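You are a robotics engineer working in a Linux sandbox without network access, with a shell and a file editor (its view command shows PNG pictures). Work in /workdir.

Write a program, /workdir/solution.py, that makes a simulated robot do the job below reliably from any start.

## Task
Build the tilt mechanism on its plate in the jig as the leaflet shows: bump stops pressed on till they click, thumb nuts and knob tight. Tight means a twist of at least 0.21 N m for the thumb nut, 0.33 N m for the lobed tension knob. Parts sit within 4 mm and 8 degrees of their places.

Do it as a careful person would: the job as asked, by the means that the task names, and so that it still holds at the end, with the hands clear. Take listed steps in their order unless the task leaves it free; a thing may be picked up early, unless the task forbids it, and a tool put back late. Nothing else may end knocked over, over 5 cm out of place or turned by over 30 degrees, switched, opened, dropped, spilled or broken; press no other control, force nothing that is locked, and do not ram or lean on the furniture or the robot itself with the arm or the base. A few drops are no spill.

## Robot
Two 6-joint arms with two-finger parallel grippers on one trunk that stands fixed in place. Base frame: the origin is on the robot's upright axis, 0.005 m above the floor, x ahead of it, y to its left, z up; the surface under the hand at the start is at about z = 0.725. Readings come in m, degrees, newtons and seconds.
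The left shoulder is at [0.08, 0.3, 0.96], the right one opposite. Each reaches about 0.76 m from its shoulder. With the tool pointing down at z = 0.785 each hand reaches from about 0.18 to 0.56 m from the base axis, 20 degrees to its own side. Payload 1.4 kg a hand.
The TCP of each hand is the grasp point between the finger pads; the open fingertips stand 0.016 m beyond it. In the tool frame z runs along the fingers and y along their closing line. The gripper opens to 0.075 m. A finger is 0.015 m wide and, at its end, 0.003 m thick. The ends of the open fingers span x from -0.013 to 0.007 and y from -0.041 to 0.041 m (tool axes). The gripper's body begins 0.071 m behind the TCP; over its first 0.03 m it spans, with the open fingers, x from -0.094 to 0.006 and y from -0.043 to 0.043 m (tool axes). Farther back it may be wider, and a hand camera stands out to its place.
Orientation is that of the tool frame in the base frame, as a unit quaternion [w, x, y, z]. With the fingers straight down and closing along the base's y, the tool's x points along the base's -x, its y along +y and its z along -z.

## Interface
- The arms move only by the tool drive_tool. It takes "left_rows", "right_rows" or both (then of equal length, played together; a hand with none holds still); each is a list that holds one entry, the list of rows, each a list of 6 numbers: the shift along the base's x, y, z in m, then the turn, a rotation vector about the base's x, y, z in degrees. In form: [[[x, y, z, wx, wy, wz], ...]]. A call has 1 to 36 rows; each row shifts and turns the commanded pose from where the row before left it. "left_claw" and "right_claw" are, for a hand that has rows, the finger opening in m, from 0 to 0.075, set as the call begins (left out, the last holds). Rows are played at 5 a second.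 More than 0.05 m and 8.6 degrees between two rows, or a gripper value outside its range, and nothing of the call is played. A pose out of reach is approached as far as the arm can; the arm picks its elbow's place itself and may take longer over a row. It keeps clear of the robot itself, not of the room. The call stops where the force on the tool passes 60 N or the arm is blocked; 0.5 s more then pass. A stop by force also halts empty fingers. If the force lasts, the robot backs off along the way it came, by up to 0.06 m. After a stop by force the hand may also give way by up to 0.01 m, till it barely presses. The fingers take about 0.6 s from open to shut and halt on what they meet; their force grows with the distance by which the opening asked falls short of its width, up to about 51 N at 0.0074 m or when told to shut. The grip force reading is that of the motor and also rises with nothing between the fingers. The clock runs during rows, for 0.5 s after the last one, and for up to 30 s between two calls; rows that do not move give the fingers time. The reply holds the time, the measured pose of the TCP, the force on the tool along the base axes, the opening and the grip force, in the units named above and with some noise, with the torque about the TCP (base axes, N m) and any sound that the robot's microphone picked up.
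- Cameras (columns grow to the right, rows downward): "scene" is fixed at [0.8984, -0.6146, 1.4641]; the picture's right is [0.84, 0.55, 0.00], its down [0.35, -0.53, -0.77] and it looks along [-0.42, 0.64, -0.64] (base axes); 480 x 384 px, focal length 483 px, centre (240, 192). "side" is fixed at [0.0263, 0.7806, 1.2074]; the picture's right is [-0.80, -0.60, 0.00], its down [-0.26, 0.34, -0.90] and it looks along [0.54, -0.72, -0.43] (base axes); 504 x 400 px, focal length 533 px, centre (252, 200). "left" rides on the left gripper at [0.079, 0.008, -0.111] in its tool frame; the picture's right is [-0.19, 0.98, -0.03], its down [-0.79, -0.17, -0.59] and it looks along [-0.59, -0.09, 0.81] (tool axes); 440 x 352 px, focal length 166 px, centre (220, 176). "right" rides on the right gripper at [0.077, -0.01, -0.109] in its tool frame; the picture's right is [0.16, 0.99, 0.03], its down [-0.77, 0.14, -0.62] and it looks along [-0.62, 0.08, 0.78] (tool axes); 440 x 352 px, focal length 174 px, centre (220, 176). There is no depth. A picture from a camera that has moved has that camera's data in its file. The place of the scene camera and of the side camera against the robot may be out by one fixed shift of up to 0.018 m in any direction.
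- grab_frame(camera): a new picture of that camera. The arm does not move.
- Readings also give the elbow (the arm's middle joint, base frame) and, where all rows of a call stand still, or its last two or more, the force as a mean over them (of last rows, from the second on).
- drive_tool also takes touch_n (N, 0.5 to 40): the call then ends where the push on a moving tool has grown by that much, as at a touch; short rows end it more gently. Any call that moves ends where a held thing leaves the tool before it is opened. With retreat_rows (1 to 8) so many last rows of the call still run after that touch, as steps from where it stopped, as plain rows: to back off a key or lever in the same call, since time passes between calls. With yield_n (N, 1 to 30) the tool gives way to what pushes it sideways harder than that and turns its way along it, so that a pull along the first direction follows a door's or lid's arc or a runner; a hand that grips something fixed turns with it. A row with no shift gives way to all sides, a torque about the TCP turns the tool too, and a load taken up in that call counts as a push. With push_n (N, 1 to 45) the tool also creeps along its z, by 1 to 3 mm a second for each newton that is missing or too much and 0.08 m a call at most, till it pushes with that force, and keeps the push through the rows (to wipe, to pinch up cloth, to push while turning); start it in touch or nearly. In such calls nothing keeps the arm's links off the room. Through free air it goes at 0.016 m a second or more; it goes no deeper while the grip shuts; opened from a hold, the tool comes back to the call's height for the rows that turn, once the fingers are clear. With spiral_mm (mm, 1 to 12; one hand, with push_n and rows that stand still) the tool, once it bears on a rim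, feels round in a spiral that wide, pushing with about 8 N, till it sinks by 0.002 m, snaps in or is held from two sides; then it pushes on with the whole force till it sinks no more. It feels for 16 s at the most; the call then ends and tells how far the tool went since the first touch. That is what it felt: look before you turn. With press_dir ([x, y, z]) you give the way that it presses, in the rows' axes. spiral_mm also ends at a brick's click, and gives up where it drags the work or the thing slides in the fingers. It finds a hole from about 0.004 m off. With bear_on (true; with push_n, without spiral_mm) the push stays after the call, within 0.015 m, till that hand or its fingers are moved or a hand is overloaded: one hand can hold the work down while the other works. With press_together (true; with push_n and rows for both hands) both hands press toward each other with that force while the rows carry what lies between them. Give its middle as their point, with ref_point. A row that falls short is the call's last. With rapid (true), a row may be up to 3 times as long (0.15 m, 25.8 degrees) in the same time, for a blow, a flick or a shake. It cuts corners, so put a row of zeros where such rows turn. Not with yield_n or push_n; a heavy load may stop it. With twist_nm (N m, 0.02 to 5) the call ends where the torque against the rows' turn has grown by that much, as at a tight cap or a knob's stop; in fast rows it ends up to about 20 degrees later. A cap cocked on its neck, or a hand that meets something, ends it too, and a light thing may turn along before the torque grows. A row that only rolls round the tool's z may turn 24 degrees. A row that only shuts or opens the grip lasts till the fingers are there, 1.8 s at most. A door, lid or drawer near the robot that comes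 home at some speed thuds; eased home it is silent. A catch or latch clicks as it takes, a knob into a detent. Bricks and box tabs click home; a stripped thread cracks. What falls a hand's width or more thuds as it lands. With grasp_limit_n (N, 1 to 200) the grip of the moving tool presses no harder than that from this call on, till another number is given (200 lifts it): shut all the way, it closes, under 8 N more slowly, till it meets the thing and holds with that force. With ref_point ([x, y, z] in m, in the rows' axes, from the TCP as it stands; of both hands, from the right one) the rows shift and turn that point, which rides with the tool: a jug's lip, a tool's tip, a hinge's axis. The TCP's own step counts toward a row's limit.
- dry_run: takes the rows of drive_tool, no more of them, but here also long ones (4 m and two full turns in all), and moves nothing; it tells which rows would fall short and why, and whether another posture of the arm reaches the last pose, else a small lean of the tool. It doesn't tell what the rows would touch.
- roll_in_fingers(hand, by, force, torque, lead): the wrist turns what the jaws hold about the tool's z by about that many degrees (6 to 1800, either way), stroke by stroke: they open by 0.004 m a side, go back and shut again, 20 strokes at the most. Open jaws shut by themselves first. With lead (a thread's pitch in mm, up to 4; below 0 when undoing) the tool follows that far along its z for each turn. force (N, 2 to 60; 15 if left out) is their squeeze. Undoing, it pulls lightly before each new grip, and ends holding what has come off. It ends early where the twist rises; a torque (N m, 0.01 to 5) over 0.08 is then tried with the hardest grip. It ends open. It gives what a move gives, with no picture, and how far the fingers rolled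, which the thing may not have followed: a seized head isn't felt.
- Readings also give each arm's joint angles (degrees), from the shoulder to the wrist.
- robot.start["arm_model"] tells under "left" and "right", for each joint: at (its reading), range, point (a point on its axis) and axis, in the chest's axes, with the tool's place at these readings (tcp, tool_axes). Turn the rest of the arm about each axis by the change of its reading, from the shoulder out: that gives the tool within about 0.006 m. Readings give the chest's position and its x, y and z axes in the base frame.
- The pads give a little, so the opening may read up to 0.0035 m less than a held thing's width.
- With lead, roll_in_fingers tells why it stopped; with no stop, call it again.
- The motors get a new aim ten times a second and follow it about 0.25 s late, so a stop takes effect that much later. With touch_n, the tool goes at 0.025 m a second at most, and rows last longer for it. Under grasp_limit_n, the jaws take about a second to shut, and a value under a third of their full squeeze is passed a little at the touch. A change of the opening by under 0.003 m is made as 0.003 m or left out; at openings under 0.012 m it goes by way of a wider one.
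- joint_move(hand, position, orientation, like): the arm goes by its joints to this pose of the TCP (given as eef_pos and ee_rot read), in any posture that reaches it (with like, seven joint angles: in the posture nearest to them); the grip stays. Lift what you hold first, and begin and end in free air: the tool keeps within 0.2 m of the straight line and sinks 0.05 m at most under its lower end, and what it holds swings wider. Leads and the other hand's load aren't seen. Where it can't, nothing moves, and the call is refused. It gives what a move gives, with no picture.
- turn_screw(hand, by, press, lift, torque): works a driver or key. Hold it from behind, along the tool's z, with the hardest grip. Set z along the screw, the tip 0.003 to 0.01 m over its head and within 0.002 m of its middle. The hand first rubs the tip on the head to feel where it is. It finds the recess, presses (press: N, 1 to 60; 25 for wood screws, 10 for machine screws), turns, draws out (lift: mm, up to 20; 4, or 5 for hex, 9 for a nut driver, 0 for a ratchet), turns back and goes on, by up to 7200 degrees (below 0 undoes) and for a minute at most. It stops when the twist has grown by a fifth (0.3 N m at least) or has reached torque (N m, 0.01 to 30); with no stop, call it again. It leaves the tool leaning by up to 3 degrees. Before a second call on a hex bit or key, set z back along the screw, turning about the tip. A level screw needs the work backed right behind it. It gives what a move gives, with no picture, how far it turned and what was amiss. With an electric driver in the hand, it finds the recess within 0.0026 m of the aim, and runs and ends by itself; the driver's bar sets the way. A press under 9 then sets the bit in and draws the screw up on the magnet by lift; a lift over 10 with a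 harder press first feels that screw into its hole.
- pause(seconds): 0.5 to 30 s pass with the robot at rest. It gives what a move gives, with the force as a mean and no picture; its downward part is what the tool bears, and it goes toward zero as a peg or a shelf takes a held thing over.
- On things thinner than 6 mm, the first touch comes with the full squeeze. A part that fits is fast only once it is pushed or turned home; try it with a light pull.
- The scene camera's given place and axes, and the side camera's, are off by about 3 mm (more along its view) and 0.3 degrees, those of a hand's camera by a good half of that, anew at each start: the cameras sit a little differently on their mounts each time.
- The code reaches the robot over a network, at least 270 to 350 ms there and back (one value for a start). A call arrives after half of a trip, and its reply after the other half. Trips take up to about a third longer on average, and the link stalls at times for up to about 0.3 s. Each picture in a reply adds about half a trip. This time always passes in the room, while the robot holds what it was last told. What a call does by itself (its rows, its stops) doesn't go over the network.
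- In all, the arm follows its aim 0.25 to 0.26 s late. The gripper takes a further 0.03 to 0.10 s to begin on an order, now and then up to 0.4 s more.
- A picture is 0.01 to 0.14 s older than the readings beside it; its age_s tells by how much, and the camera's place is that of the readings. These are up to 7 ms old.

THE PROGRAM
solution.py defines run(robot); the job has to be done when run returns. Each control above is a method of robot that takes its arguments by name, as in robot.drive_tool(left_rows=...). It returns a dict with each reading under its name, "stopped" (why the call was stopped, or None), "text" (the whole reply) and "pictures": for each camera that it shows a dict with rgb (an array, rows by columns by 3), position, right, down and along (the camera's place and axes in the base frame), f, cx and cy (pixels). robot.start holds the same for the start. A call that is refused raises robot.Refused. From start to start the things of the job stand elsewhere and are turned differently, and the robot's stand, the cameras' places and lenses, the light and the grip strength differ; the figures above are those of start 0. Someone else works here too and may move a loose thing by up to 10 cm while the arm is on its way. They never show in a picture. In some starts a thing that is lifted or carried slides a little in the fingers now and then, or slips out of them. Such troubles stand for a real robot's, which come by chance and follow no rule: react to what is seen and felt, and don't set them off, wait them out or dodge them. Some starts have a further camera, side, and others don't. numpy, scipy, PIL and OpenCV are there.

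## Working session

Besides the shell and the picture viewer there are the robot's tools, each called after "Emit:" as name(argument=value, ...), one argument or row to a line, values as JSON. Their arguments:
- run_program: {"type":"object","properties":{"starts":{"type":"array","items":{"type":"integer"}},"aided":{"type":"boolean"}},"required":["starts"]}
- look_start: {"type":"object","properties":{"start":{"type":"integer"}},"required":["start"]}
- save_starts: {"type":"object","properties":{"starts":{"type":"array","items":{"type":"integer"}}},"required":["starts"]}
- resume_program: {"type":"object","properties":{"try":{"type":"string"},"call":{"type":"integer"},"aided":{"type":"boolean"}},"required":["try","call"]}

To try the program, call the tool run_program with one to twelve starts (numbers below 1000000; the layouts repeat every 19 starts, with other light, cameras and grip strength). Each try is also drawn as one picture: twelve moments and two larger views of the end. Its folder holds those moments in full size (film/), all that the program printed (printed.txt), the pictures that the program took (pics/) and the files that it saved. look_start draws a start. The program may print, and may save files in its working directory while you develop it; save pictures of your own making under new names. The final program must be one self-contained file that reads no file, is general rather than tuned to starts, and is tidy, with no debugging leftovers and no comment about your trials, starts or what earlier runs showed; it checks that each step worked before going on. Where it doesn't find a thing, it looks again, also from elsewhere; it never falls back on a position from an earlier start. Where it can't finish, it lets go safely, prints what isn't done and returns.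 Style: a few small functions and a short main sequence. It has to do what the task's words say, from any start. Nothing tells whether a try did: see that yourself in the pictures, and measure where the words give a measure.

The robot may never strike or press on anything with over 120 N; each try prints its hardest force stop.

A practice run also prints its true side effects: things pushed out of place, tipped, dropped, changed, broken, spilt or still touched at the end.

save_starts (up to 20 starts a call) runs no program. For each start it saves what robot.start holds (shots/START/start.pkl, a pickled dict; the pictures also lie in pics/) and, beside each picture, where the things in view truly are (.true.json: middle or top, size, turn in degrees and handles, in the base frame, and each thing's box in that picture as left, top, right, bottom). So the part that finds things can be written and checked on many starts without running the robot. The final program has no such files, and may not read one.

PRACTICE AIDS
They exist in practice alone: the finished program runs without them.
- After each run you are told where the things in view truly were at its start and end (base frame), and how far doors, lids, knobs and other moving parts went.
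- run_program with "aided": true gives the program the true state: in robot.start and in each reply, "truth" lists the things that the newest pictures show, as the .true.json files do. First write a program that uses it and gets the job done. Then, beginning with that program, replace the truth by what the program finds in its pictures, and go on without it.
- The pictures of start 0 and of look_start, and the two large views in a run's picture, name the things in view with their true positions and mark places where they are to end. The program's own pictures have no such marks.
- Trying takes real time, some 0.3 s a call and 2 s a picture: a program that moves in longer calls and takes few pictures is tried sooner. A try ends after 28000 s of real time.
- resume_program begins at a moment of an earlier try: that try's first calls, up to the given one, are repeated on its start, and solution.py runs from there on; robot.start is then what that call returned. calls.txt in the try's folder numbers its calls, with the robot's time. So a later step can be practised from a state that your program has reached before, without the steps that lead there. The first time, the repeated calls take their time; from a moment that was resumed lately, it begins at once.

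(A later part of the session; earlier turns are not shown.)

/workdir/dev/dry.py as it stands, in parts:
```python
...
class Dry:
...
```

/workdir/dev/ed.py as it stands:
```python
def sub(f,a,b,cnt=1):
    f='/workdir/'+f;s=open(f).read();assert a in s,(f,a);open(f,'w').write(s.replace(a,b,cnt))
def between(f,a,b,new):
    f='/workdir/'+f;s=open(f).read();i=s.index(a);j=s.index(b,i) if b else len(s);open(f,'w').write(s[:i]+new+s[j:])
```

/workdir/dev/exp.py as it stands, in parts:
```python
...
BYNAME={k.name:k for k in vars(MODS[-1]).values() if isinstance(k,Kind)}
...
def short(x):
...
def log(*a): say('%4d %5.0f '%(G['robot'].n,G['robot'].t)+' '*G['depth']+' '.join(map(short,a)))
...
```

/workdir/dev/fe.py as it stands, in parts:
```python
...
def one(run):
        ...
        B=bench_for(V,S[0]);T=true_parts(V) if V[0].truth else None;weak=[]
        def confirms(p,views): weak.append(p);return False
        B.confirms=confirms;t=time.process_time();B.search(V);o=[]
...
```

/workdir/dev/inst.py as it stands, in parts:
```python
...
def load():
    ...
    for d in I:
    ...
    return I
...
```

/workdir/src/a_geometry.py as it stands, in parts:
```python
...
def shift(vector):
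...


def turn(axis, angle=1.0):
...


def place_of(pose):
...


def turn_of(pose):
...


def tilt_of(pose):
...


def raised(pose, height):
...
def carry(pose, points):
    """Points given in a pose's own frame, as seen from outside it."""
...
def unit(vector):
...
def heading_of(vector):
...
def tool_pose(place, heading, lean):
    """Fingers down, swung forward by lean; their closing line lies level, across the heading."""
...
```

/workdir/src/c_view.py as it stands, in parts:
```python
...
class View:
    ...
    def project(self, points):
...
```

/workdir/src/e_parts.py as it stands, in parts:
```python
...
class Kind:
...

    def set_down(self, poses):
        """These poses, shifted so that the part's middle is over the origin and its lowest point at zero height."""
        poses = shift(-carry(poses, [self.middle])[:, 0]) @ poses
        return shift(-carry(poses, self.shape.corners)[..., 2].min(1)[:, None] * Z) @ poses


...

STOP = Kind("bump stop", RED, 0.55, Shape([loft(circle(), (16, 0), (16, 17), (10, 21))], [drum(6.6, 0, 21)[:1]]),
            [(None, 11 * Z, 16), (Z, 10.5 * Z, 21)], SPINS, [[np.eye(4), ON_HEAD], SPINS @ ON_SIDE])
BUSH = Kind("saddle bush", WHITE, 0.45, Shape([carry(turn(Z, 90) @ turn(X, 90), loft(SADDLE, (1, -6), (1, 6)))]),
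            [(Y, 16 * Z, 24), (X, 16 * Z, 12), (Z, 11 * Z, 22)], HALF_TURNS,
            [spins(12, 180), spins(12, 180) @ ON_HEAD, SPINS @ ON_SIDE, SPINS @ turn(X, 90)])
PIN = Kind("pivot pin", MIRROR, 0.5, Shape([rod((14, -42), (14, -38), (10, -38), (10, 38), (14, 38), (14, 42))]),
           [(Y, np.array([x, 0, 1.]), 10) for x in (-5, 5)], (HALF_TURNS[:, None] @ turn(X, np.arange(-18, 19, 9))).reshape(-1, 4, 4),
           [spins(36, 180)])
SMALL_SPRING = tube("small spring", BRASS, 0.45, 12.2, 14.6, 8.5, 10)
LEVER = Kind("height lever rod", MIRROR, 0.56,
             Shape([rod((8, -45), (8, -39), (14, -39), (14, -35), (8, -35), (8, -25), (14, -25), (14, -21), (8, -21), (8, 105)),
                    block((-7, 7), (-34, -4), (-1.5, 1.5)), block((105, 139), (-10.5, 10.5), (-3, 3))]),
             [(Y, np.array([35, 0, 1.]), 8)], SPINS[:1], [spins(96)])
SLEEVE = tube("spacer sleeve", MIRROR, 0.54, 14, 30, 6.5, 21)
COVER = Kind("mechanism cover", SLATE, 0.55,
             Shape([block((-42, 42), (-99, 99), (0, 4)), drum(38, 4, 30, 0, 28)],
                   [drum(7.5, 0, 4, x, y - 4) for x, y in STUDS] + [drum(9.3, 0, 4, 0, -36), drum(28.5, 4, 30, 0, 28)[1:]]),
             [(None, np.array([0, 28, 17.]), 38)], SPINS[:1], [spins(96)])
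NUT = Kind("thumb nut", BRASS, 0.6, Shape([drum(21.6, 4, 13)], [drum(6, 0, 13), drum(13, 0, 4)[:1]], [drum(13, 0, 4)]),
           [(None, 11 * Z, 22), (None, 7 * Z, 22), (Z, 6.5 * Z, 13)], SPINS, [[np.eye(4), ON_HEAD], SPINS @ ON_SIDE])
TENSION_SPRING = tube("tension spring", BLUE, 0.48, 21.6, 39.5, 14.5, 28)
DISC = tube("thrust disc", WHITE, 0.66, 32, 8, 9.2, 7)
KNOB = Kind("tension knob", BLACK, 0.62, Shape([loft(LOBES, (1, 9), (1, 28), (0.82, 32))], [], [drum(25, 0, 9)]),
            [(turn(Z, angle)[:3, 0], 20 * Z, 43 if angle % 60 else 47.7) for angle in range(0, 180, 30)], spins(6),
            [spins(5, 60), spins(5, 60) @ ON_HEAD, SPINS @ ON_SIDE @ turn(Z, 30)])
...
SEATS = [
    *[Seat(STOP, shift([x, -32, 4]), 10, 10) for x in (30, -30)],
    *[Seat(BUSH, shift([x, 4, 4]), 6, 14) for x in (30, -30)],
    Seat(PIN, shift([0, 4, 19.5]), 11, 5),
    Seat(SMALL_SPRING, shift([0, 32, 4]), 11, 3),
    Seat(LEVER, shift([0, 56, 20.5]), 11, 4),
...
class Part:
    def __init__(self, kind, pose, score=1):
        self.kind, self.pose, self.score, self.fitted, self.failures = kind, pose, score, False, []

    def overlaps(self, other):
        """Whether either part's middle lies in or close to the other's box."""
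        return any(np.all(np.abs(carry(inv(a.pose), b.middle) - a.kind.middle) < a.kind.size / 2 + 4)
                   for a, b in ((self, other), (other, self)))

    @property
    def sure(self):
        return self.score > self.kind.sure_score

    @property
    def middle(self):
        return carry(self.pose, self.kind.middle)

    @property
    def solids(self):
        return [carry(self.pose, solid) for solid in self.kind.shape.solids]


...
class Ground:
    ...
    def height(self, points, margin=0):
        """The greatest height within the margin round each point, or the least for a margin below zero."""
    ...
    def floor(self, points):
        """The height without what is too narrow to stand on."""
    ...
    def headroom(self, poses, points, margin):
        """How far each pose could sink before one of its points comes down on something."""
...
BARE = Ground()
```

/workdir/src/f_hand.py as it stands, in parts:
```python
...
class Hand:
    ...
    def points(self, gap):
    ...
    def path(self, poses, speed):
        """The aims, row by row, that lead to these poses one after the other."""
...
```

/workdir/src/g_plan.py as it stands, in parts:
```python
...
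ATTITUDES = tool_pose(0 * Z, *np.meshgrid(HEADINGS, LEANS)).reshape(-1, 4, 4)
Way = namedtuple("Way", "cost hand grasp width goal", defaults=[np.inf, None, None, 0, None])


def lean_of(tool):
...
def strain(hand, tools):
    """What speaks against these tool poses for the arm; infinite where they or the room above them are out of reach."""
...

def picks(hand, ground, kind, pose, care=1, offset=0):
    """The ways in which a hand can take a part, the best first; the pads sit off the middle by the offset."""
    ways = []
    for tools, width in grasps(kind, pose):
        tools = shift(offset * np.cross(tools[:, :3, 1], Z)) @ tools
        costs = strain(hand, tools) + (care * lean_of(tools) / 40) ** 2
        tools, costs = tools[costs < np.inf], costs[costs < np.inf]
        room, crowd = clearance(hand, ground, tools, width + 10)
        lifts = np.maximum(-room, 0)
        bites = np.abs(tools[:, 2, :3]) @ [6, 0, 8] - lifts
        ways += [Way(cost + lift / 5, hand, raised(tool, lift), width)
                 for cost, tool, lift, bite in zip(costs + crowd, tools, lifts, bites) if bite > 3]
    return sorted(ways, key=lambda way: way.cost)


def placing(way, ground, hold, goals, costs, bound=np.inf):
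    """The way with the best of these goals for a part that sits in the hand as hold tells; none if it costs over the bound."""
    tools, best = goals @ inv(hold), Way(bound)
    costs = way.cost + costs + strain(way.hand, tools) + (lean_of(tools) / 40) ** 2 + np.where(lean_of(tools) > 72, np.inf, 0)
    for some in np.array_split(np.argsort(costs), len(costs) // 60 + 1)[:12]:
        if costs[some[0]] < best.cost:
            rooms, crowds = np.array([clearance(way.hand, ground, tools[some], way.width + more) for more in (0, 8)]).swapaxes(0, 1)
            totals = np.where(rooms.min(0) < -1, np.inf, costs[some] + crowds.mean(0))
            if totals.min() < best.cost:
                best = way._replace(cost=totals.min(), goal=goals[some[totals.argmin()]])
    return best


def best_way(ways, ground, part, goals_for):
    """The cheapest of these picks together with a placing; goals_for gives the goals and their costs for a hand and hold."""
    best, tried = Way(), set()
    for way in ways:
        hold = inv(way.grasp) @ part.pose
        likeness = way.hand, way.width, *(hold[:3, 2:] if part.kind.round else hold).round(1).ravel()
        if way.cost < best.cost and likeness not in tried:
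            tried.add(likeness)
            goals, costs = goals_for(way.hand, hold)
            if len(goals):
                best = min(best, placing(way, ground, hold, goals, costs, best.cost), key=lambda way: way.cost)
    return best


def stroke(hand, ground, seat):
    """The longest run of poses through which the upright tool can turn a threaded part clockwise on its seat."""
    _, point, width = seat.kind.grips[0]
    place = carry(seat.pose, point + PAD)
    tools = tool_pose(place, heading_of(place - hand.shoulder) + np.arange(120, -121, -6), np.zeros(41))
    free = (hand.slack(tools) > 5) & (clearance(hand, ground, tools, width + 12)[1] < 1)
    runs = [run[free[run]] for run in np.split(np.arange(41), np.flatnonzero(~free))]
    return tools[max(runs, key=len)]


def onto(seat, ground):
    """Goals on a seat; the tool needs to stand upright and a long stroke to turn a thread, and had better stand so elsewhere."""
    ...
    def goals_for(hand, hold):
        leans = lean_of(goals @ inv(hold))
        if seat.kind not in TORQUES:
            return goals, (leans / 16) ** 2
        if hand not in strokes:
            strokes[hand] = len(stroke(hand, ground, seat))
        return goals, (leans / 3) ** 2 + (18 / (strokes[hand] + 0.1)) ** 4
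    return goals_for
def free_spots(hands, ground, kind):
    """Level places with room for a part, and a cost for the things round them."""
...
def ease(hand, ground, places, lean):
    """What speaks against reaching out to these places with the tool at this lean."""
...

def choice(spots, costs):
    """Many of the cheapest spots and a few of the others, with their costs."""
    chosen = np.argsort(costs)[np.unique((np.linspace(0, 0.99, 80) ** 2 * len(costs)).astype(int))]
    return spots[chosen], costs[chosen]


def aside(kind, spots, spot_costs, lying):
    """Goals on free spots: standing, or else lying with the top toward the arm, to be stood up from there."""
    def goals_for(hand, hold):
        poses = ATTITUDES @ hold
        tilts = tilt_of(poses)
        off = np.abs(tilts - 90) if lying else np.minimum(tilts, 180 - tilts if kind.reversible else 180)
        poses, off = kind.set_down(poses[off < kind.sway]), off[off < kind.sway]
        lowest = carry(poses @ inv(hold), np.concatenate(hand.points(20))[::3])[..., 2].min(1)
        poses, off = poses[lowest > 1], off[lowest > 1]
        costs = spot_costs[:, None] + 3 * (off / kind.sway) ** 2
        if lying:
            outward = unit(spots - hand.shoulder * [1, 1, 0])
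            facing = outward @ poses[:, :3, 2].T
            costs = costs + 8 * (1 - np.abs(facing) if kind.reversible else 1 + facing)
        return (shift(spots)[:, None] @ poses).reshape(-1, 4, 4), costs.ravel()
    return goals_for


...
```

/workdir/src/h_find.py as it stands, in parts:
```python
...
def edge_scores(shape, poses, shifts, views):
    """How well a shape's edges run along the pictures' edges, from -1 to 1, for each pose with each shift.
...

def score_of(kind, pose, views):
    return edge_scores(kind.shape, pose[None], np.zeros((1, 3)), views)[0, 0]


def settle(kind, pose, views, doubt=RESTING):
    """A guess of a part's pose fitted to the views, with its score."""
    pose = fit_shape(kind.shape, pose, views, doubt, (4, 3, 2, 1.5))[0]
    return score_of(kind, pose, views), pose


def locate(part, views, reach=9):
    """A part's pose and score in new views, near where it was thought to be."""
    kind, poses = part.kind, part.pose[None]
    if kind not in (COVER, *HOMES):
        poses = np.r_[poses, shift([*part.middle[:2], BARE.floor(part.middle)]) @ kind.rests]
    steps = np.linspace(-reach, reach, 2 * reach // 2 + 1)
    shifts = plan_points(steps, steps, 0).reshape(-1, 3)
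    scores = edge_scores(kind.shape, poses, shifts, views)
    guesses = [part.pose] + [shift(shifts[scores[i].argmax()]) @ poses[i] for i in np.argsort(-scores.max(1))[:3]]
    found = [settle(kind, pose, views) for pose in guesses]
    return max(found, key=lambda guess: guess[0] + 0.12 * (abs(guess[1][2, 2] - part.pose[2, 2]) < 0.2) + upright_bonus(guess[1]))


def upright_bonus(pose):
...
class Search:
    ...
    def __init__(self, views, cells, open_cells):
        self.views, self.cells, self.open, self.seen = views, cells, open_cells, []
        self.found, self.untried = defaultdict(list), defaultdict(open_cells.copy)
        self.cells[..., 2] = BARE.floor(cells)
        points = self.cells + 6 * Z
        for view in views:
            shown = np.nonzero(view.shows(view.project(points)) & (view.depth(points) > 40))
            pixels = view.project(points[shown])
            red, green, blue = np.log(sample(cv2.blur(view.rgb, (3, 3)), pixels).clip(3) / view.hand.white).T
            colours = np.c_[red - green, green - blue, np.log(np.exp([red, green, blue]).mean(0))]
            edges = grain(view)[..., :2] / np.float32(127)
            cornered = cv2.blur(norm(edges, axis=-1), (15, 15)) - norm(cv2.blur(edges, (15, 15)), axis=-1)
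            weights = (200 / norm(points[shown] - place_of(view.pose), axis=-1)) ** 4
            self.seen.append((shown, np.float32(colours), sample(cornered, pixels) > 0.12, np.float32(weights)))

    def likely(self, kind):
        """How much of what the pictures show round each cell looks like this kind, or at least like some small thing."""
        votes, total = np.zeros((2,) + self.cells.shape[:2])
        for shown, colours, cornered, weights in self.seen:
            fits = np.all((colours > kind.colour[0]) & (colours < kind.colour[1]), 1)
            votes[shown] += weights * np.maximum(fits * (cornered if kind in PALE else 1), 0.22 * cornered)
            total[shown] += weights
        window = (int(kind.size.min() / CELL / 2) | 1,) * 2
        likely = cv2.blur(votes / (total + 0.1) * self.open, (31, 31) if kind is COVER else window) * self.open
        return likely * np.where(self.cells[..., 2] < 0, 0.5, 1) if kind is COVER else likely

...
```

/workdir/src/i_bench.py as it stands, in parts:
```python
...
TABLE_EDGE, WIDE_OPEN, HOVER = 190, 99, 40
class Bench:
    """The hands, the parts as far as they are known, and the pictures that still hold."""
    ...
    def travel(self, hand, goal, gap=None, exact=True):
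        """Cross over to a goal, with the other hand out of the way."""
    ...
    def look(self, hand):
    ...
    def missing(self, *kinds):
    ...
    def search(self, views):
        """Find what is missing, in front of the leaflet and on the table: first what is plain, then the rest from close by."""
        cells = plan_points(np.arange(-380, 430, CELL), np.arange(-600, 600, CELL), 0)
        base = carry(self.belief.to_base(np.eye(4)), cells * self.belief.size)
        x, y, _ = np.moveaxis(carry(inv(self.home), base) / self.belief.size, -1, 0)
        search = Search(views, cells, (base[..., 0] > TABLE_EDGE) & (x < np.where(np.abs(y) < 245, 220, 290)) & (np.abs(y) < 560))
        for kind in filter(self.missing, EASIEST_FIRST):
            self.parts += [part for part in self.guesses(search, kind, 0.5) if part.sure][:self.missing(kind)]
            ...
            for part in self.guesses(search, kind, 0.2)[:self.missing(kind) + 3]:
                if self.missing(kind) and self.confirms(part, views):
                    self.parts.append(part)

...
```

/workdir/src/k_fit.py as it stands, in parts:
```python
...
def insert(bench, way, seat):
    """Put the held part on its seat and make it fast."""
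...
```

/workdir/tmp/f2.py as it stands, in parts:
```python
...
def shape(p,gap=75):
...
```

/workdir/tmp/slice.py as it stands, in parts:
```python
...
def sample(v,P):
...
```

View /workdir/tmp/all_scene0.png

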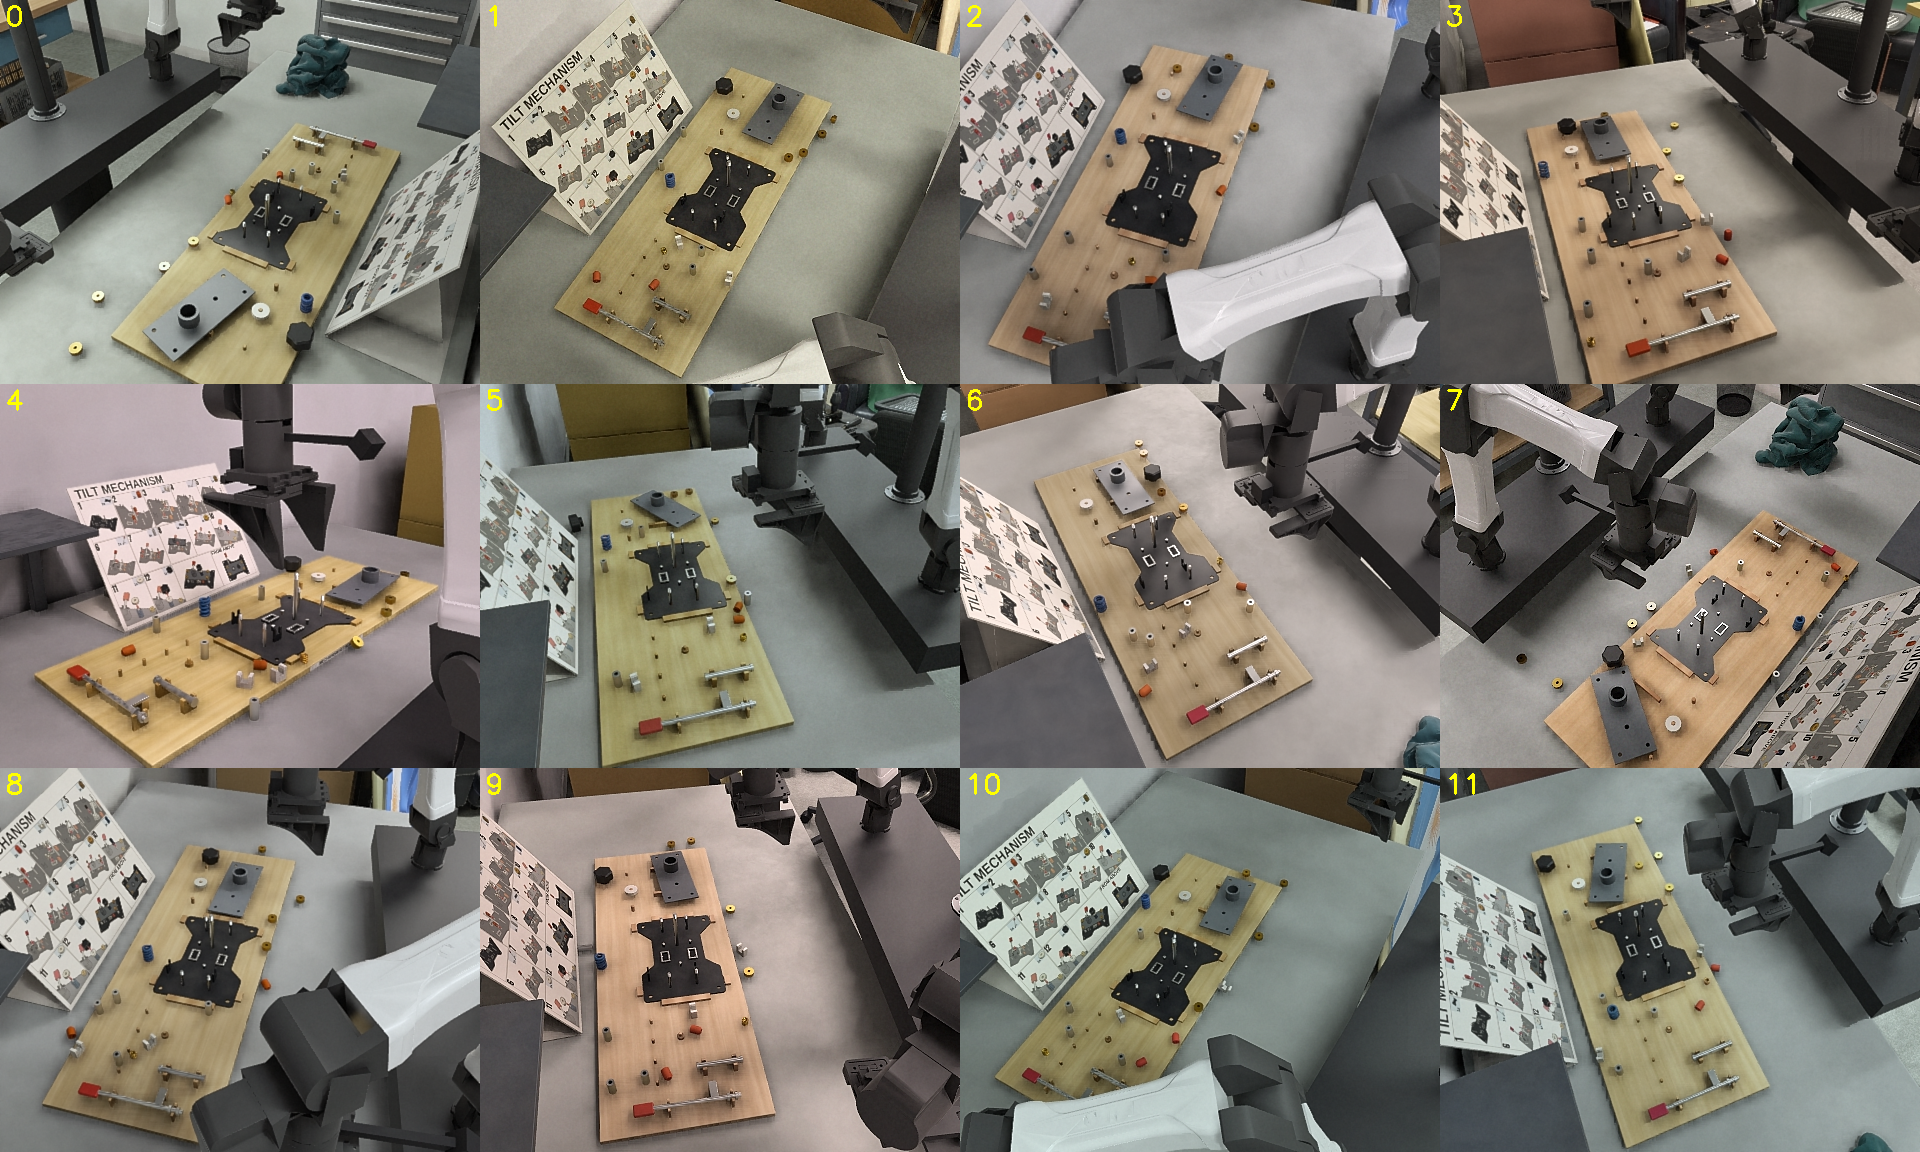

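```bash
cd /workdir && python3 - <<'E'
import sys;sys.path.insert(0,'dev')
from ed import *
# ---- finder
between('src/h_find.py','def score_of(','def settle(','''def colours_at(view, pixels):
    red, green, blue = np.log(sample(cv2.blur(view.rgb, (3, 3)), pixels).clip(3) / view.hand.white).T
    return np.float32(np.c_[red - green, green - blue, np.log(np.exp([red, green, blue]).mean(0))])


def score_of(kind, pose, views):
    """How well the views show a part at this pose; the wrong colour halves the score."""
    inside = carry(pose, 0.25 * kind.middle + 0.75 * kind.shape.points)
    share = sum(kind.coloured(colours_at(view, view.project(inside))).mean() / len(views) for view in views)
    return edge_scores(kind.shape, pose[None], np.zeros((1, 3)), views)[0, 0] * min(0.5 + 1.7 * share, 1)


''')
sub('src/h_find.py','''            red, green, blue = np.log(sample(cv2.blur(view.rgb, (3, 3)), pixels).clip(3) / view.hand.white).T
            colours = np.c_[red - green, green - blue, np.log(np.exp([red, green, blue]).mean(0))]
''','')
sub('src/h_find.py','np.float32(colours), sample','colours_at(view, pixels), sample')
sub('src/h_find.py','''            fits = np.all((colours > kind.colour[0]) & (colours < kind.colour[1]), 1)
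            votes[shown] += weights * np.maximum(fits *''','''            votes[shown] += weights * np.maximum(kind.coloured(colours) *''')
sub('src/h_find.py','''    return max(found, key=lambda guess: guess[0] + 0.12 * (abs(guess[1][2, 2] - part.pose[2, 2]) < 0.2) + upright_bonus(guess[1]))
''','''    found = [(score, kind.nearest_twin(pose, part.pose)) for score, pose in found]
    return max(found, key=lambda guess: guess[0] + 0.12 * (abs(guess[1][2, 2] - part.pose[2, 2]) < 0.2) + upright_bonus(guess[1]))
''')
sub('src/e_parts.py','''    def set_down(self, poses):''','''    def coloured(self, colours):
        return np.all((colours > self.colour[0]) & (colours < self.colour[1]), 1)

    def nearest_twin(self, pose, other):
        """Of the poses that are as good as this one, the most like the other."""
        twins = pose @ self.twins
        twin = twins[norm(turn_of(twins @ inv(other)), axis=1).argmin()]
        return twin @ turn(Z, self.round * turn_of(inv(twin) @ other)[2])

    def set_down(self, poses):''')
for a,b in [('RED, 0.55','RED, 0.5'),('BRASS, 0.45','BRASS, 0.38'),('BRASS, 0.6,','BRASS, 0.55,'),('BLUE, 0.48','BLUE, 0.42')]: sub('src/e_parts.py',a,b)
sub('src/e_parts.py','''    @property
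    def solids(self):''','''    @property
    def rests(self):
        """The ways in which the part can lie where it is."""
        return shift([*self.middle[:2], BARE.floor(self.middle)]) @ self.kind.rests

    @property
    def solids(self):''')
sub('src/h_find.py',"np.r_[poses, shift([*part.middle[:2], BARE.floor(part.middle)]) @ kind.rests]","np.r_[poses, part.rests]")
sub('src/i_bench.py','(np.abs(y) < 560)','(np.abs(y) < 530)')
sub('src/i_bench.py','if self.missing(kind) and self.confirms(part, views):','if self.missing(kind) and (part.sure or self.confirms(part)):')
sub('dev/fe.py','def confirms(p,views)','def confirms(p)')
open('src/i_bench.py','a').write('''
    def confirms(self, part):
        """Whether a picture from as close as a hand gets shows this part."""
        ground, ways = self.ground(), []
        backs, leans = np.reshape(np.meshgrid([20, 50, 100, 170], [-20, 0, 20, 40]), (2, -1))
        for hand in self.hands:
            tools = tool_pose(70 * Z - np.outer(backs, X), 0 * leans, leans)
            tools = shift(part.middle) @ turn(Z, heading_of(part.middle - hand.shoulder)) @ tools
            tools = raised(tools, np.maximum(15 - ground.headroom(tools, np.concatenate(hand.points(78)), 14), 0))
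            costs = strain(hand, tools) + norm(place_of(tools) - part.middle, axis=1) / 20
            ways.append(Way(costs.min(), hand, tools[costs.argmin()]))
        way = cheapest(ways)
        if way.cost == np.inf:
            return False
        self.travel(way.hand, way.grasp, WIDE_OPEN, exact=False)
        part.score, part.pose = locate(part, [self.look(way.hand)], 5)
        return part.score > 0.75 * part.kind.sure_score and not any(map(part.overlaps, self.parts))
''')
# ---- planner
sub('src/g_plan.py','''Way = namedtuple("Way", "cost hand grasp width goal", defaults=[np.inf, None, None, 0, None])
''','''Way = namedtuple("Way", "cost hand grasp width hold goal", defaults=[np.inf] + [None] * 5)
# How far the closing fingers swivel a part, and how far their pads sit off its middle; a set is used if those before give no way.
ROUGHNESS = [[(0, 0)], [(0, -4), (0, 4), (-20, 0), (20, 0)], [(angle, offset) for angle in (0, -20, 20, -38, 38) for offset in (-8, -4, 0, 6)]]


def cheapest(ways):
    return min(ways, key=lambda way: way.cost, default=Way())
''')
sub('src/g_plan.py','''        ways += [Way(cost + lift / 5, hand, raised(tool, lift), width)
                 for cost, tool, lift, bite in zip(costs + crowd, tools, lifts, bites) if bite > 3]
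    return sorted(ways, key=lambda way: way.cost)
''','''        ways += [Way(cost, hand, tool, width, inv(tool) @ pose)
                 for cost, tool in zip((costs + crowd + lifts / 5)[bites > 3], raised(tools, lifts)[bites > 3])]
    return ways
''')
sub('src/g_plan.py','take a part, the best first; the pads','take a part; the pads')
sub('src/g_plan.py','def placing(way, ground, hold, goals, costs, bound=np.inf):','def placing(way, ground, goals, costs, bound):')
sub('src/g_plan.py','''"""The way with the best of these goals for a part that sits in the hand as hold tells; none if it costs over the bound."""
    tools, best = goals @ inv(hold), Way(bound)''','''"""The way with the best of these goals for its part; none if it costs over the bound."""
    tools, best = goals @ inv(way.hold), Way(bound)''')
between('src/g_plan.py','        hold = inv(way.grasp) @ part.pose','def stroke(','''        likeness = way.hand, way.width, *(way.hold[:3, 2:] if kind.round else way.hold).round(1).ravel()
        if way.cost < best.cost and likeness not in tried:
            tried.add(likeness)
            goals, costs = goals_for(way.hand, way.hold)
            if len(goals):
                best = cheapest([best, placing(way, ground, goals, costs, best.cost)])
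    return best


''')
sub('src/g_plan.py','def best_way(ways, ground, part, goals_for):','def best_way(ways, ground, kind, goals_for):')
between('src/g_plan.py','def aside(',None,'''def aside(kind, spots, spot_costs, lying, dead_ends=()):
    """Goals on free spots: standing, or else lying with the top toward the arm, unlike the dead ends, to be stood up from there."""
    def goals_for(hand, hold):
        poses = ATTITUDES @ hold
        ups = (kind.rests[np.abs(kind.rests[:, 2, 2]) < 0.5] if lying else kind.twins)[:, 2, :3]
        off = np.degrees(np.arccos((poses[:, 2, :3] @ np.r_[ups, ups * [-1, -1, 1]].T).max(1).clip(-1, 1)))
        off = np.abs(tilt_of(poses) - 90) if lying and (kind.round or kind is KNOB) else off
        poses, off = kind.set_down(poses[off < kind.sway]), off[off < kind.sway]
        lowest = carry(poses @ inv(hold), np.concatenate(hand.points(20))[::3])[..., 2].min(1)
        poses, off = poses[lowest > 1], off[lowest > 1]
        costs = spot_costs[:, None] + 3 * (off / kind.sway) ** 2 + sum(20 * likeness_of(poses, end) for end in dead_ends)
        if lying:
            outward = unit(spots - hand.shoulder * [1, 1, 0])
            facing = outward @ poses[:, :3, 2].T
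            costs = costs + 8 * (1 - np.abs(facing) if kind.reversible else 1 + facing)
        return (shift(spots)[:, None] @ poses).reshape(-1, 4, 4), costs.ravel()
    return goals_for


def likeness_of(poses, other):
    return np.exp(-np.sum((poses - other)[..., :3, :3] ** 2, (-1, -2)))


def all_picks(hands, ground, part, roughness=ROUGHNESS[0]):
    """The picks of both hands, the best first; those like one that has failed on this part cost more."""
    ways = []
    for angle, offset in roughness:
        pose = shift(part.middle) @ turn(Z, angle) @ shift(-part.middle) @ part.pose
        for way in sum((picks(hand, ground, part.kind, pose, 1, offset) for hand in hands), []):
            doubt = abs(angle) / 15 + (offset / 4) ** 2 + sum(2.5 * likeness_of(way.grasp, failure) for failure in part.failures)
            ways.append(way._replace(cost=way.cost + doubt))
    return sorted(ways, key=lambda way: way.cost)


def upright_way(hands, rest, part, seat, ways):
    """The best of these picks that ends on the seat, or else where the part stands better; tells also which of the two."""
    direct = best_way(ways, rest, part.kind, onto(seat, rest)) if seat else Way()
    if direct.cost < 6 or part.kind in (COVER, LEVER, PIN) or not ways:
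        return direct, True
    spots, costs = free_spots(hands, rest, part.kind)
    at_seat = [cheapest(picks(hand, rest, part.kind, seat.pose, 3)).cost if seat else 0 for hand in hands]
    onward = np.min([ease(hand, rest, spots, 0) + cost for hand, cost in zip(hands, at_seat)], 0) - min(*at_seat, 99)
    standing = best_way(ways, rest, part.kind, aside(part.kind, *choice(spots, costs + onward.clip(0, 12)), False))
    return (direct, True) if direct.cost < standing.cost + 4 + 2 * part.moves else (standing, False)


def lying_way(hands, rest, part, seat, ways):
    """The best of these picks that lays the part down so that the next move can stand it up."""
    spots, costs = free_spots(hands, rest, part.kind)
    spots, costs = choice(spots, costs + 2 * np.min([ease(hand, rest, spots, 48) for hand in hands], 0))
    tried = []
    for _ in range(6):
        way = best_way(ways, rest, part.kind, aside(part.kind, spots, costs, True, [way.goal for way in tried]))
        laid = Part(part.kind, way.goal)
        if not way.hand or upright_way(hands, rest, laid, seat, all_picks(hands, rest, laid))[0].hand:
            return way
        tried.append(way)
    return tried[part.moves % 6]


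def plan(hands, rest, part, seat=None):
    """The next move of a part toward its seat, and whether it ends there. With no seat, the part is only to be stood up."""
    for roughness in ROUGHNESS:
        ways = all_picks(hands, rest, part, roughness)
        way, last = upright_way(hands, rest, part, seat, ways)
        if not way.hand and not last:
            way = lying_way(hands, rest, part, seat, ways)
        if way.hand:
            break
    return way, last
''')
sub('src/e_parts.py','self.fitted, self.failures = kind, pose, score, False, []','self.fitted, self.failures, self.moves = kind, pose, score, False, [], 0')
E
cat > tmp/pl2.py <<'E'
"random placements: pl2.py seed count"
import sys;sys.path[:0]=['/workdir/dev','/workdir/src']
import exp
from exp import *
from dry import Dry
exp.log=lambda *a:None
def chain(B,part,seat):
    out=[];t=time.time()
    for _ in range(6):
        way,last=plan(B.hands,B.ground(part),part,seat)
        if not way.hand: out.append('NONE');break
        T=way.goal@inv(way.hold)
        out.append('%s c%.1f w%.0f l%.0f>%.0f t%.0f'%(way.hand.side[0],way.cost,way.width,lean_of(way.grasp)*-np.sign(way.grasp[2,0]+1e-9),lean_of(T)*-np.sign(T[2,0]+1e-9),tilt_of(way.goal)))
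        part.pose=way.goal;part.moves+=1
        if last and seat: break
        r=part.rests;r=np.array([part.kind.nearest_twin(x,part.pose) for x in r]);part.pose=r[likeness_of(r,part.pose).argmax()]
    else: out.append('LOOP')
    return out,time.time()-t
def setup(i):
    D=pickle.load(open(f'/workdir/tmp/parts_survey.pkl','rb'));i=list(D)[i%len(D)]
    B=Bench(Dry(i));j,L=D[i];B.belief.mean[:5]=j;B.belief.mean[:2]=398,0
    B.parts=[p for p in (Part(BYNAME[n],p) for n,p in L) if BARE.floor(p.middle)>=0];return B
def case(s):
    rng=np.random.default_rng(s);B=setup(s);kind=[STOP,BUSH,BUSH,SMALL_SPRING,SLEEVE,NUT,TENSION_SPRING,KNOB,DISC][s%9]
    k=[i for i,x in enumerate(SEATS) if x.kind is kind];k=k[rng.integers(len(k))];seat=SEATS[k]
    for x in SEATS[:k]:
        B.parts=[p for p in B.parts if p.kind is not x.kind or p.fitted];q=Part(x.kind,x.pose);q.fitted=True;B.parts.append(q)
    G=B.ground();ups=np.unique(kind.rests[:,2,:3].round(2),axis=0);up=ups[rng.integers(len(ups))];rest=kind.rests[np.argmax(kind.rests[:,2,:3]@up)]
    if kind is DISC: rest=kind.rests[0]
    while True:
        far=rng.random()<.4
        p=np.array([rng.uniform(280,375) if far else rng.uniform(-170,200),rng.uniform(-400,400),0]);p[2]=BARE.floor(p)
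        pose=shift(p)@turn(Z,rng.uniform(0,360))@rest;r=min(norm((p-h.shoulder)[:2]) for h in B.hands)*B.belief.size
        if G.headroom(pose,kind.shape.corners,2)>-.5 and G.height(p,8)<=p[2] and r<705: break
    part=Part(kind,pose);B.parts.append(part);return B,part,seat,r,up
if __name__=='__main__':
    for s in (range(int(sys.argv[1]),int(sys.argv[2]),2) if sys.argv[1]!='l' else map(int,sys.argv[2:])):
        B,part,seat,r,up=case(s);t=short(part);o,dt=chain(B,part,seat)
        if len(o)>3 or o[-1] in('NONE','LOOP') or float(o[-1].split()[1][1:])>9 or dt>40 or sys.argv[1]=='l': print(s,t,up,'r%.0f'%r,o,'%.0fs'%dt,flush=True)
E
(timeout 560 python3 tmp/pl2.py 0 200 >tmp/o0 2>&1 &  timeout 560 python3 tmp/pl2.py 1 200 > tmp/o1 2>&1; wait); cat tmp/o0 tmp/o1
```

```text
42 spring[147.7 157.9  10.8] t90 h34 s1.00 [-1.  0.  0.] r493 ['l c18.4 w22 l32>-58 t180'] 1s
70 knob[ -93.2 -397.7   16. ] t180 h126 s1.00 [-0.  0. -1.] r260 ['r c3.4 w48 l52>-32 t96', 'r c433.6 w43 l40>-62 t0'] 3s
106 knob[291.7 -28.6   4. ] t180 h-169 s1.00 [-0.  0. -1.] r670 ['r c4.7 w43 l48>-36 t96', 'r c433.6 w43 l40>-62 t0'] 2s
130 sleeve[309.1 -74.4  -5. ] t90 h-89 s1.00 [-1.  0.  0.] r669 ['r c3.8 w30 l48>-0 t90', 'r c9.5 w14 l56>-34 t180'] 3s
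41 nut[328.6  82.   -5.5] t0 h122 s1.00 [0. 0. 1.] r705 ['NONE'] 0s
43 knob[281.9 271.4   4. ] t180 h55 s1.00 [-0.  0. -1.] r582 ['l c3.5 w43 l52>-32 t96', 'l c381.5 w43 l43>-58 t0'] 3s
81 stop[366.6  88.4  -1.5] t180 h-20 s1.00 [-0.  0. -1.] r696 ['l c12.6 w16 l52>-32 t96', 'r c1.3 w21 l8>-8 t90', 'r c3.6 w16 l56>-28 t6', 'r c0.2 w16 l-0>-0 t0'] 5s
115 knob[ 31.3 256.9  16. ] t180 h-156 s1.00 [-0.  0. -1.] r354 ['l c4.0 w43 l52>-32 t96', 'l c381.5 w43 l43>-58 t0'] 4s
```

```bash
cd /workdir && python3 - <<'E'
import sys;sys.path.insert(0,'dev')
from ed import *
sub('src/g_plan.py',"return goals, (leans / 16) ** 2","return goals, np.where(leans < 40, (leans / 16) ** 2, np.inf)")
sub('src/g_plan.py',"return goals, (leans / 3) ** 2 + (18","return goals, np.where(leans < 9, (leans / 3) ** 2, np.inf) + (18")
E
python3 tmp/pl2.py l 42 70 106 43 115 81; (timeout 500 python3 tmp/pl2.py 200 520 >tmp/o0 2>&1 &  timeout 500 python3 tmp/pl2.py 201 520 > tmp/o1 2>&1; wait); cat tmp/o0 tmp/o1
```

```text
42 spring[147.7 157.9  10.8] t90 h34 s1.00 [-1.  0.  0.] r493 ['l c0.3 w22 l8>8 t90', 'l c2.8 w22 l48>-40 t178', 'l c0.0 w40 l-0>-0 t180'] 2s
70 knob[ -93.2 -397.7   16. ] t180 h126 s1.00 [-0.  0. -1.] r260 ['r c8.8 w48 l52>-32 t96', 'r c2.7 w48 l48>-40 t2', 'r c0.1 w43 l-0>-0 t0'] 5s
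106 knob[291.7 -28.6   4. ] t180 h-169 s1.00 [-0.  0. -1.] r670 ['r c9.5 w48 l48>-36 t96', 'r c2.7 w48 l48>-40 t2', 'r c0.1 w43 l-0>-0 t0'] 3s
43 knob[281.9 271.4   4. ] t180 h55 s1.00 [-0.  0. -1.] r582 ['l c8.9 w48 l48>-40 t92', 'l c2.8 w48 l48>-40 t2', 'l c2.4 w48 l-0>-0 t0'] 4s
115 knob[ 31.3 256.9  16. ] t180 h-156 s1.00 [-0.  0. -1.] r354 ['r c6.7 w43 l52>-32 t96', 'r c3.1 w48 l44>-40 t6', 'r c0.1 w43 l-0>-0 t0'] 5s
81 stop[366.6  88.4  -1.5] t180 h-20 s1.00 [-0.  0. -1.] r696 ['l c12.6 w16 l52>-32 t96', 'r c1.3 w21 l8>-8 t90', 'r c3.6 w16 l56>-28 t6', 'r c0.2 w16 l-0>-0 t0'] 5s
252 stop[-134.6  397.7   -1.5] t180 h159 s1.00 [-0.  0. -1.] r187 ['NONE'] 2s
490 sleeve[ 356.3 -246.8   -5. ] t90 h119 s1.00 [-1.  0.  0.] r676 ['r c3.8 w30 l52>-0 t90', 'r c9.5 w14 l56>-34 t0'] 2s
500 nut[-54.4 229.    6.5] t180 h-23 s1.00 [-0.  0. -1.] r295 ['r c7.7 w13 l52>-32 t96', 'l c4.4 w22 l48>-32 t10', 'l c0.7 w22 l16>16 t0', 'r c0.3 w22 l-0>-0 t0'] 6s
243 stop[135.3 339.5  10.5] t180 h-76 s1.00 [-0.  0. -1.] r463 ['l c16.3 w16 l-24>52 t104', 'l c0.5 w21 l8>-0 t90', 'l c10.8 w16 l52>-38 t0'] 3s
325 bush[326.9 -91.9  -1. ] t180 h-47 s1.00 [-0.  0. -1.] r686 ['r c12.0 w22 l52>-28 t100', 'r c4.3 w12 l12>16 t94', 'r c2.8 w12 l48>-40 t2', 'r c0.1 w12 l4>4 t0'] 5s
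443 bush[ 83.9 251.2   6. ] t90 h-42 s1.00 [-1.  0.  0.] r420 ['l c2.5 w12 l-0>-0 t90', 'l c0.7 w22 l-0>-0 t90', 'l c0.7 w22 l-0>-0 t90', 'l c0.7 w22 l-0>-0 t90', 'l c0.7 w22 l-0>-0 t90', 'l c0.7 w22 l-0>-0 t90', 'LOOP'] 6s
451 bush[366.8 215.6  -1. ] t180 h15 s1.00 [-0.  0. -1.] r668 ['l c7.4 w24 l52>-24 t104', 'r c2.6 w12 l20>20 t90', 'r c3.8 w24 l52>-36 t2', 'r c0.0 w12 l-0>-0 t0'] 6s
473 nut[ -31.8 -189.7    6.5] t0 h50 s1.00 [0. 0. 1.] r315 ['r c0.2 w22 l-0>-0 t0', 'r c0.2 w22 l-0>-0 t0', 'r c0.2 w22 l-0>-0 t0', 'l c9.7 w22 l-8>-8 t0'] 5s
```

```bash
cd /workdir && python3 - <<'E'
import sys;sys.path.insert(0,'dev')
from ed import *
sub('src/g_plan.py',"    at_seat = [cheapest(picks(hand, rest, part.kind, seat.pose, 3)).cost if seat else 0 for hand in hands]\n",
"""    at_seat = [best_way(all_picks([hand], rest, Part(part.kind, seat.pose)), rest, part.kind, onto(seat, rest)).cost
               if seat else 0 for hand in hands]
""")
sub('src/g_plan.py','pose, care=1, offset=0):','pose, offset):');sub('src/g_plan.py','(care * lean_of','(lean_of');sub('src/g_plan.py','pose, 1, offset)','pose, offset)')
E
python3 tmp/pl2.py l 473; cat > tmp/q.py <<'E'
from pl2 import *
import g_plan
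B,part,seat,r,up=case(443)
uw=g_plan.upright_way
def u(h,rest,p,s,ways):
    r=uw(h,rest,p,s,ways);print('   up',short(p),p.pose[2,:3].round(2),len(ways),sorted({round(float(lean_of(w.grasp))) for w in ways if w.width==24}),short(r[0]));return r
g_plan.upright_way=u
for _ in range(2):
    way,last=plan(B.hands,B.ground(part),part,seat);print(short(way))
    part.pose=way.goal;part.moves+=1
    r=part.rests;r=np.array([part.kind.nearest_twin(x,part.pose) for x in r]);part.pose=r[likeness_of(r,part.pose).argmax()]
E
cd tmp && python3 q.py
```

```text
473 nut[ -31.8 -189.7    6.5] t0 h50 s1.00 [0. 0. 1.] r315 ['r c0.6 w22 l-8>-8 t0', 'l c0.0 w22 l-0>-0 t0'] 2s
   up bush[ 83.9 251.2   6. ] t90 h-42 s1.00 [-1.  0.  0.] 35 [0, 4, 8, 12, 16, 20, 24, 28, 32, 36, 40] Way(none)
   up bush[-65. 220.   6.] t90 h162 s1.00 [-1. -0.  0.] 61 [0, 4, 8, 12, 16, 20, 24, 28, 32, 36] Way(left c7.4 w24 at[-74. 223.  18.] lean36 hd-18 ->[-81. 203.   1.] t14)
Way(left c2.5 w12 at[ 88. 248.  19.] lean-0 hd48 ->[-55. 217.   6.] t90)
   up bush[-65. 220.   6.] t90 h165 s1.00 [-1.  0.  0.] 101 [0, 4, 8, 12, 16, 20, 24, 28, 32] Way(none)
   up bush[-65. 220.   6.] t90 h162 s1.00 [-1.  0.  0.] 103 [0, 4, 8, 12, 16, 20, 24, 28, 32, 36] Way(left c7.4 w24 at[-74. 223.  18.] lean36 hd-18 ->[-81. 203.   1.] t14)
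Way(left c0.7 w22 at[-65. 220.  18.] lean-0 hd-105 ->[-55. 217.   6.] t90)
```

```bash
cd /workdir && python3 - <<'E'
import sys;sys.path.insert(0,'dev')
from ed import *
between('src/g_plan.py','def choice(','def likeness_of(','''def aside(kind, spots, spot_costs, outward=None, dead_ends=()):
    """Goals on many of the cheapest spots and a few others.

    The part stands there, or else it lies unlike in the dead ends and with its top against the spot's outward direction.
    """
    some = np.argsort(spot_costs)[np.unique((np.linspace(0, 0.99, 80) ** 2 * len(spots)).astype(int))]
    lying = outward is not None
    ups = (kind.rests[np.abs(kind.rests[:, 2, 2]) < 0.5] if lying else kind.twins)[:, 2, :3]
    ups = np.unique(carry(kind.twins[:len(SPINS)], ups).reshape(-1, 3).round(4), axis=0)

    def goals_for(hand, hold):
        poses = ATTITUDES @ hold
        off = np.degrees(np.arccos((poses[:, 2, :3] @ ups.T).max(1).clip(-1, 1)))
        off = np.abs(tilt_of(poses) - 90) if lying and kind.round else off
        poses, off = kind.set_down(poses[off < kind.sway]), off[off < kind.sway]
        lowest = carry(poses @ inv(hold), np.concatenate(hand.points(20))[::3])[..., 2].min(1)
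        poses, off = poses[lowest > 1], off[lowest > 1]
        costs = spot_costs[some, None] + 3 * (off / kind.sway) ** 2 + sum(20 * likeness_of(poses, end) for end in dead_ends)
        if lying:
            facing = outward[some] @ poses[:, :3, 2].T
            costs = costs + 8 * (1 - np.abs(facing) if kind.reversible else 1 + facing)
        return (shift(spots[some])[:, None] @ poses).reshape(-1, 4, 4), costs.ravel()
    return goals_for


''')
sub('src/g_plan.py',"aside(part.kind, *choice(spots, costs + onward.clip(0, 12)), False)","aside(part.kind, spots, costs + onward.clip(0, 12))")
between('src/g_plan.py','    spots, costs = choice(spots, costs + 2','        laid = Part','''    eases = np.array([ease(hand, rest, spots, 48) for hand in hands])
    outward, tried = unit((spots - np.array([hand.shoulder for hand in hands])[eases.argmin(0)]) * [1, 1, 0]), []
    for _ in range(6):
        goals_for = aside(part.kind, spots, costs + 2 * eases.min(0).clip(0, 12), outward, [way.goal for way in tried])
        way = best_way(ways, rest, part.kind, goals_for)
''')
E
python3 tmp/pl2.py l 42 70 106 43 115 81 443 500 243 325 451; (timeout 500 python3 tmp/pl2.py 520 920 >tmp/o0 2>&1 &  timeout 500 python3 tmp/pl2.py 521 920 > tmp/o1 2>&1; wait); cat tmp/o0 tmp/o1
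```

```text
42 spring[147.7 157.9  10.8] t90 h34 s1.00 [-1.  0.  0.] r493 ['l c0.3 w22 l8>8 t90', 'r c8.2 w22 l56>-34 t0'] 3s
70 knob[ -93.2 -397.7   16. ] t180 h126 s1.00 [-0.  0. -1.] r260 ['r c2.8 w48 l48>-40 t92', 'r c2.7 w48 l-40>48 t2', 'r c0.1 w43 l-0>-0 t0'] 4s
106 knob[291.7 -28.6   4. ] t180 h-169 s1.00 [-0.  0. -1.] r670 ['r c3.8 w48 l48>-40 t92', 'r c2.7 w48 l-40>48 t2', 'r c0.1 w43 l-0>-0 t0'] 3s
43 knob[281.9 271.4   4. ] t180 h55 s1.00 [-0.  0. -1.] r582 ['l c3.1 w48 l48>-36 t96', 'r c2.7 w48 l48>-40 t2', 'r c0.1 w43 l-0>-0 t0'] 3s
115 knob[ 31.3 256.9  16. ] t180 h-156 s1.00 [-0.  0. -1.] r354 ['l c2.8 w48 l52>-32 t96', 'r c2.7 w48 l48>-40 t2', 'r c0.1 w43 l-0>-0 t0'] 4s
81 stop[366.6  88.4  -1.5] t180 h-20 s1.00 [-0.  0. -1.] r696 ['l c7.1 w16 l52>-24 t104', 'r c3.6 w16 l56>-28 t6', 'r c0.2 w16 l-0>-0 t0'] 2s
443 bush[ 83.9 251.2   6. ] t90 h-42 s1.00 [-1.  0.  0.] r420 ['l c0.7 w24 l-0>-0 t90', 'l c4.0 w24 l-32>52 t6', 'l c0.1 w24 l4>4 t0'] 2s
500 nut[-54.4 229.    6.5] t180 h-23 s1.00 [-0.  0. -1.] r295 ['r c3.8 w13 l48>-36 t96', 'r c2.9 w22 l-36>52 t2', 'r c0.3 w22 l-0>-0 t0'] 3s
243 stop[135.3 339.5  10.5] t180 h-76 s1.00 [-0.  0. -1.] r463 ['l c17.2 w16 l-24>52 t104', 'l c10.5 w16 l52>-38 t0'] 3s
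325 bush[326.9 -91.9  -1. ] t180 h-47 s1.00 [-0.  0. -1.] r686 ['r c7.3 w22 l52>-32 t96', 'r c2.9 w12 l-36>52 t2', 'r c0.1 w12 l4>4 t0'] 2s
451 bush[366.8 215.6  -1. ] t180 h15 s1.00 [-0.  0. -1.] r668 ['l c7.5 w24 l52>-24 t104', 'r c3.8 w24 l52>-36 t2', 'r c0.0 w12 l-0>-0 t0'] 2s
544 sleeve[-28.1 -67.7  11. ] t90 h145 s1.00 [-1.  0.  0.] r387 ['l c0.9 w30 l-8>-0 t90', 'r c9.4 w14 l56>-34 t0'] 3s
612 stop[ 341.2 -220.8   -4. ] t90 h39 s1.00 [-1.  0.  0.] r703 ['NONE'] 0s
738 stop[135.2 371.5  10.5] t180 h-154 s1.00 [-0.  0. -1.] r454 ['NONE'] 2s
876 spring[321.8  12.5  -5.9] t90 h-159 s1.00 [-1.  0.  0.] r702 ['NONE'] 0s
886 sleeve[ 315.5 -236.8   -5. ] t90 h130 s1.00 [-1.  0.  0.] r639 ['r c2.8 w30 l48>-0 t90', 'l c9.4 w14 l56>-34 t0'] 2s
645 spring[ 338.9 -240.8   -1.2] t90 h145 s1.00 [-1.  0.  0.] r705 ['NONE'] 0s
679 sleeve[ 284.7 -317.7   -5. ] t90 h59 s1.00 [-1.  0.  0.] r627 ['r c2.6 w30 l44>-0 t90', 'l c9.4 w14 l56>-34 t0'] 3s
801 stop[303.7 -59.4  -4. ] t90 h-172 s1.00 [-1.  0.  0.] r697 ['NONE'] 0s
841 sleeve[333.5 109.1  -5. ] t90 h-129 s1.00 [-1.  0.  0.] r698 ['NONE'] 0s
897 spring[ 336.4 -286.    -1.2] t90 h-49 s1.00 [-1.  0.  0.] r703 ['NONE'] 0s
913 sleeve[284.6 279.6  -5. ] t90 h112 s1.00 [-1.  0.  0.] r626 ['l c2.2 w30 l44>-0 t90', 'r c9.3 w14 l56>-34 t180'] 3s
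```

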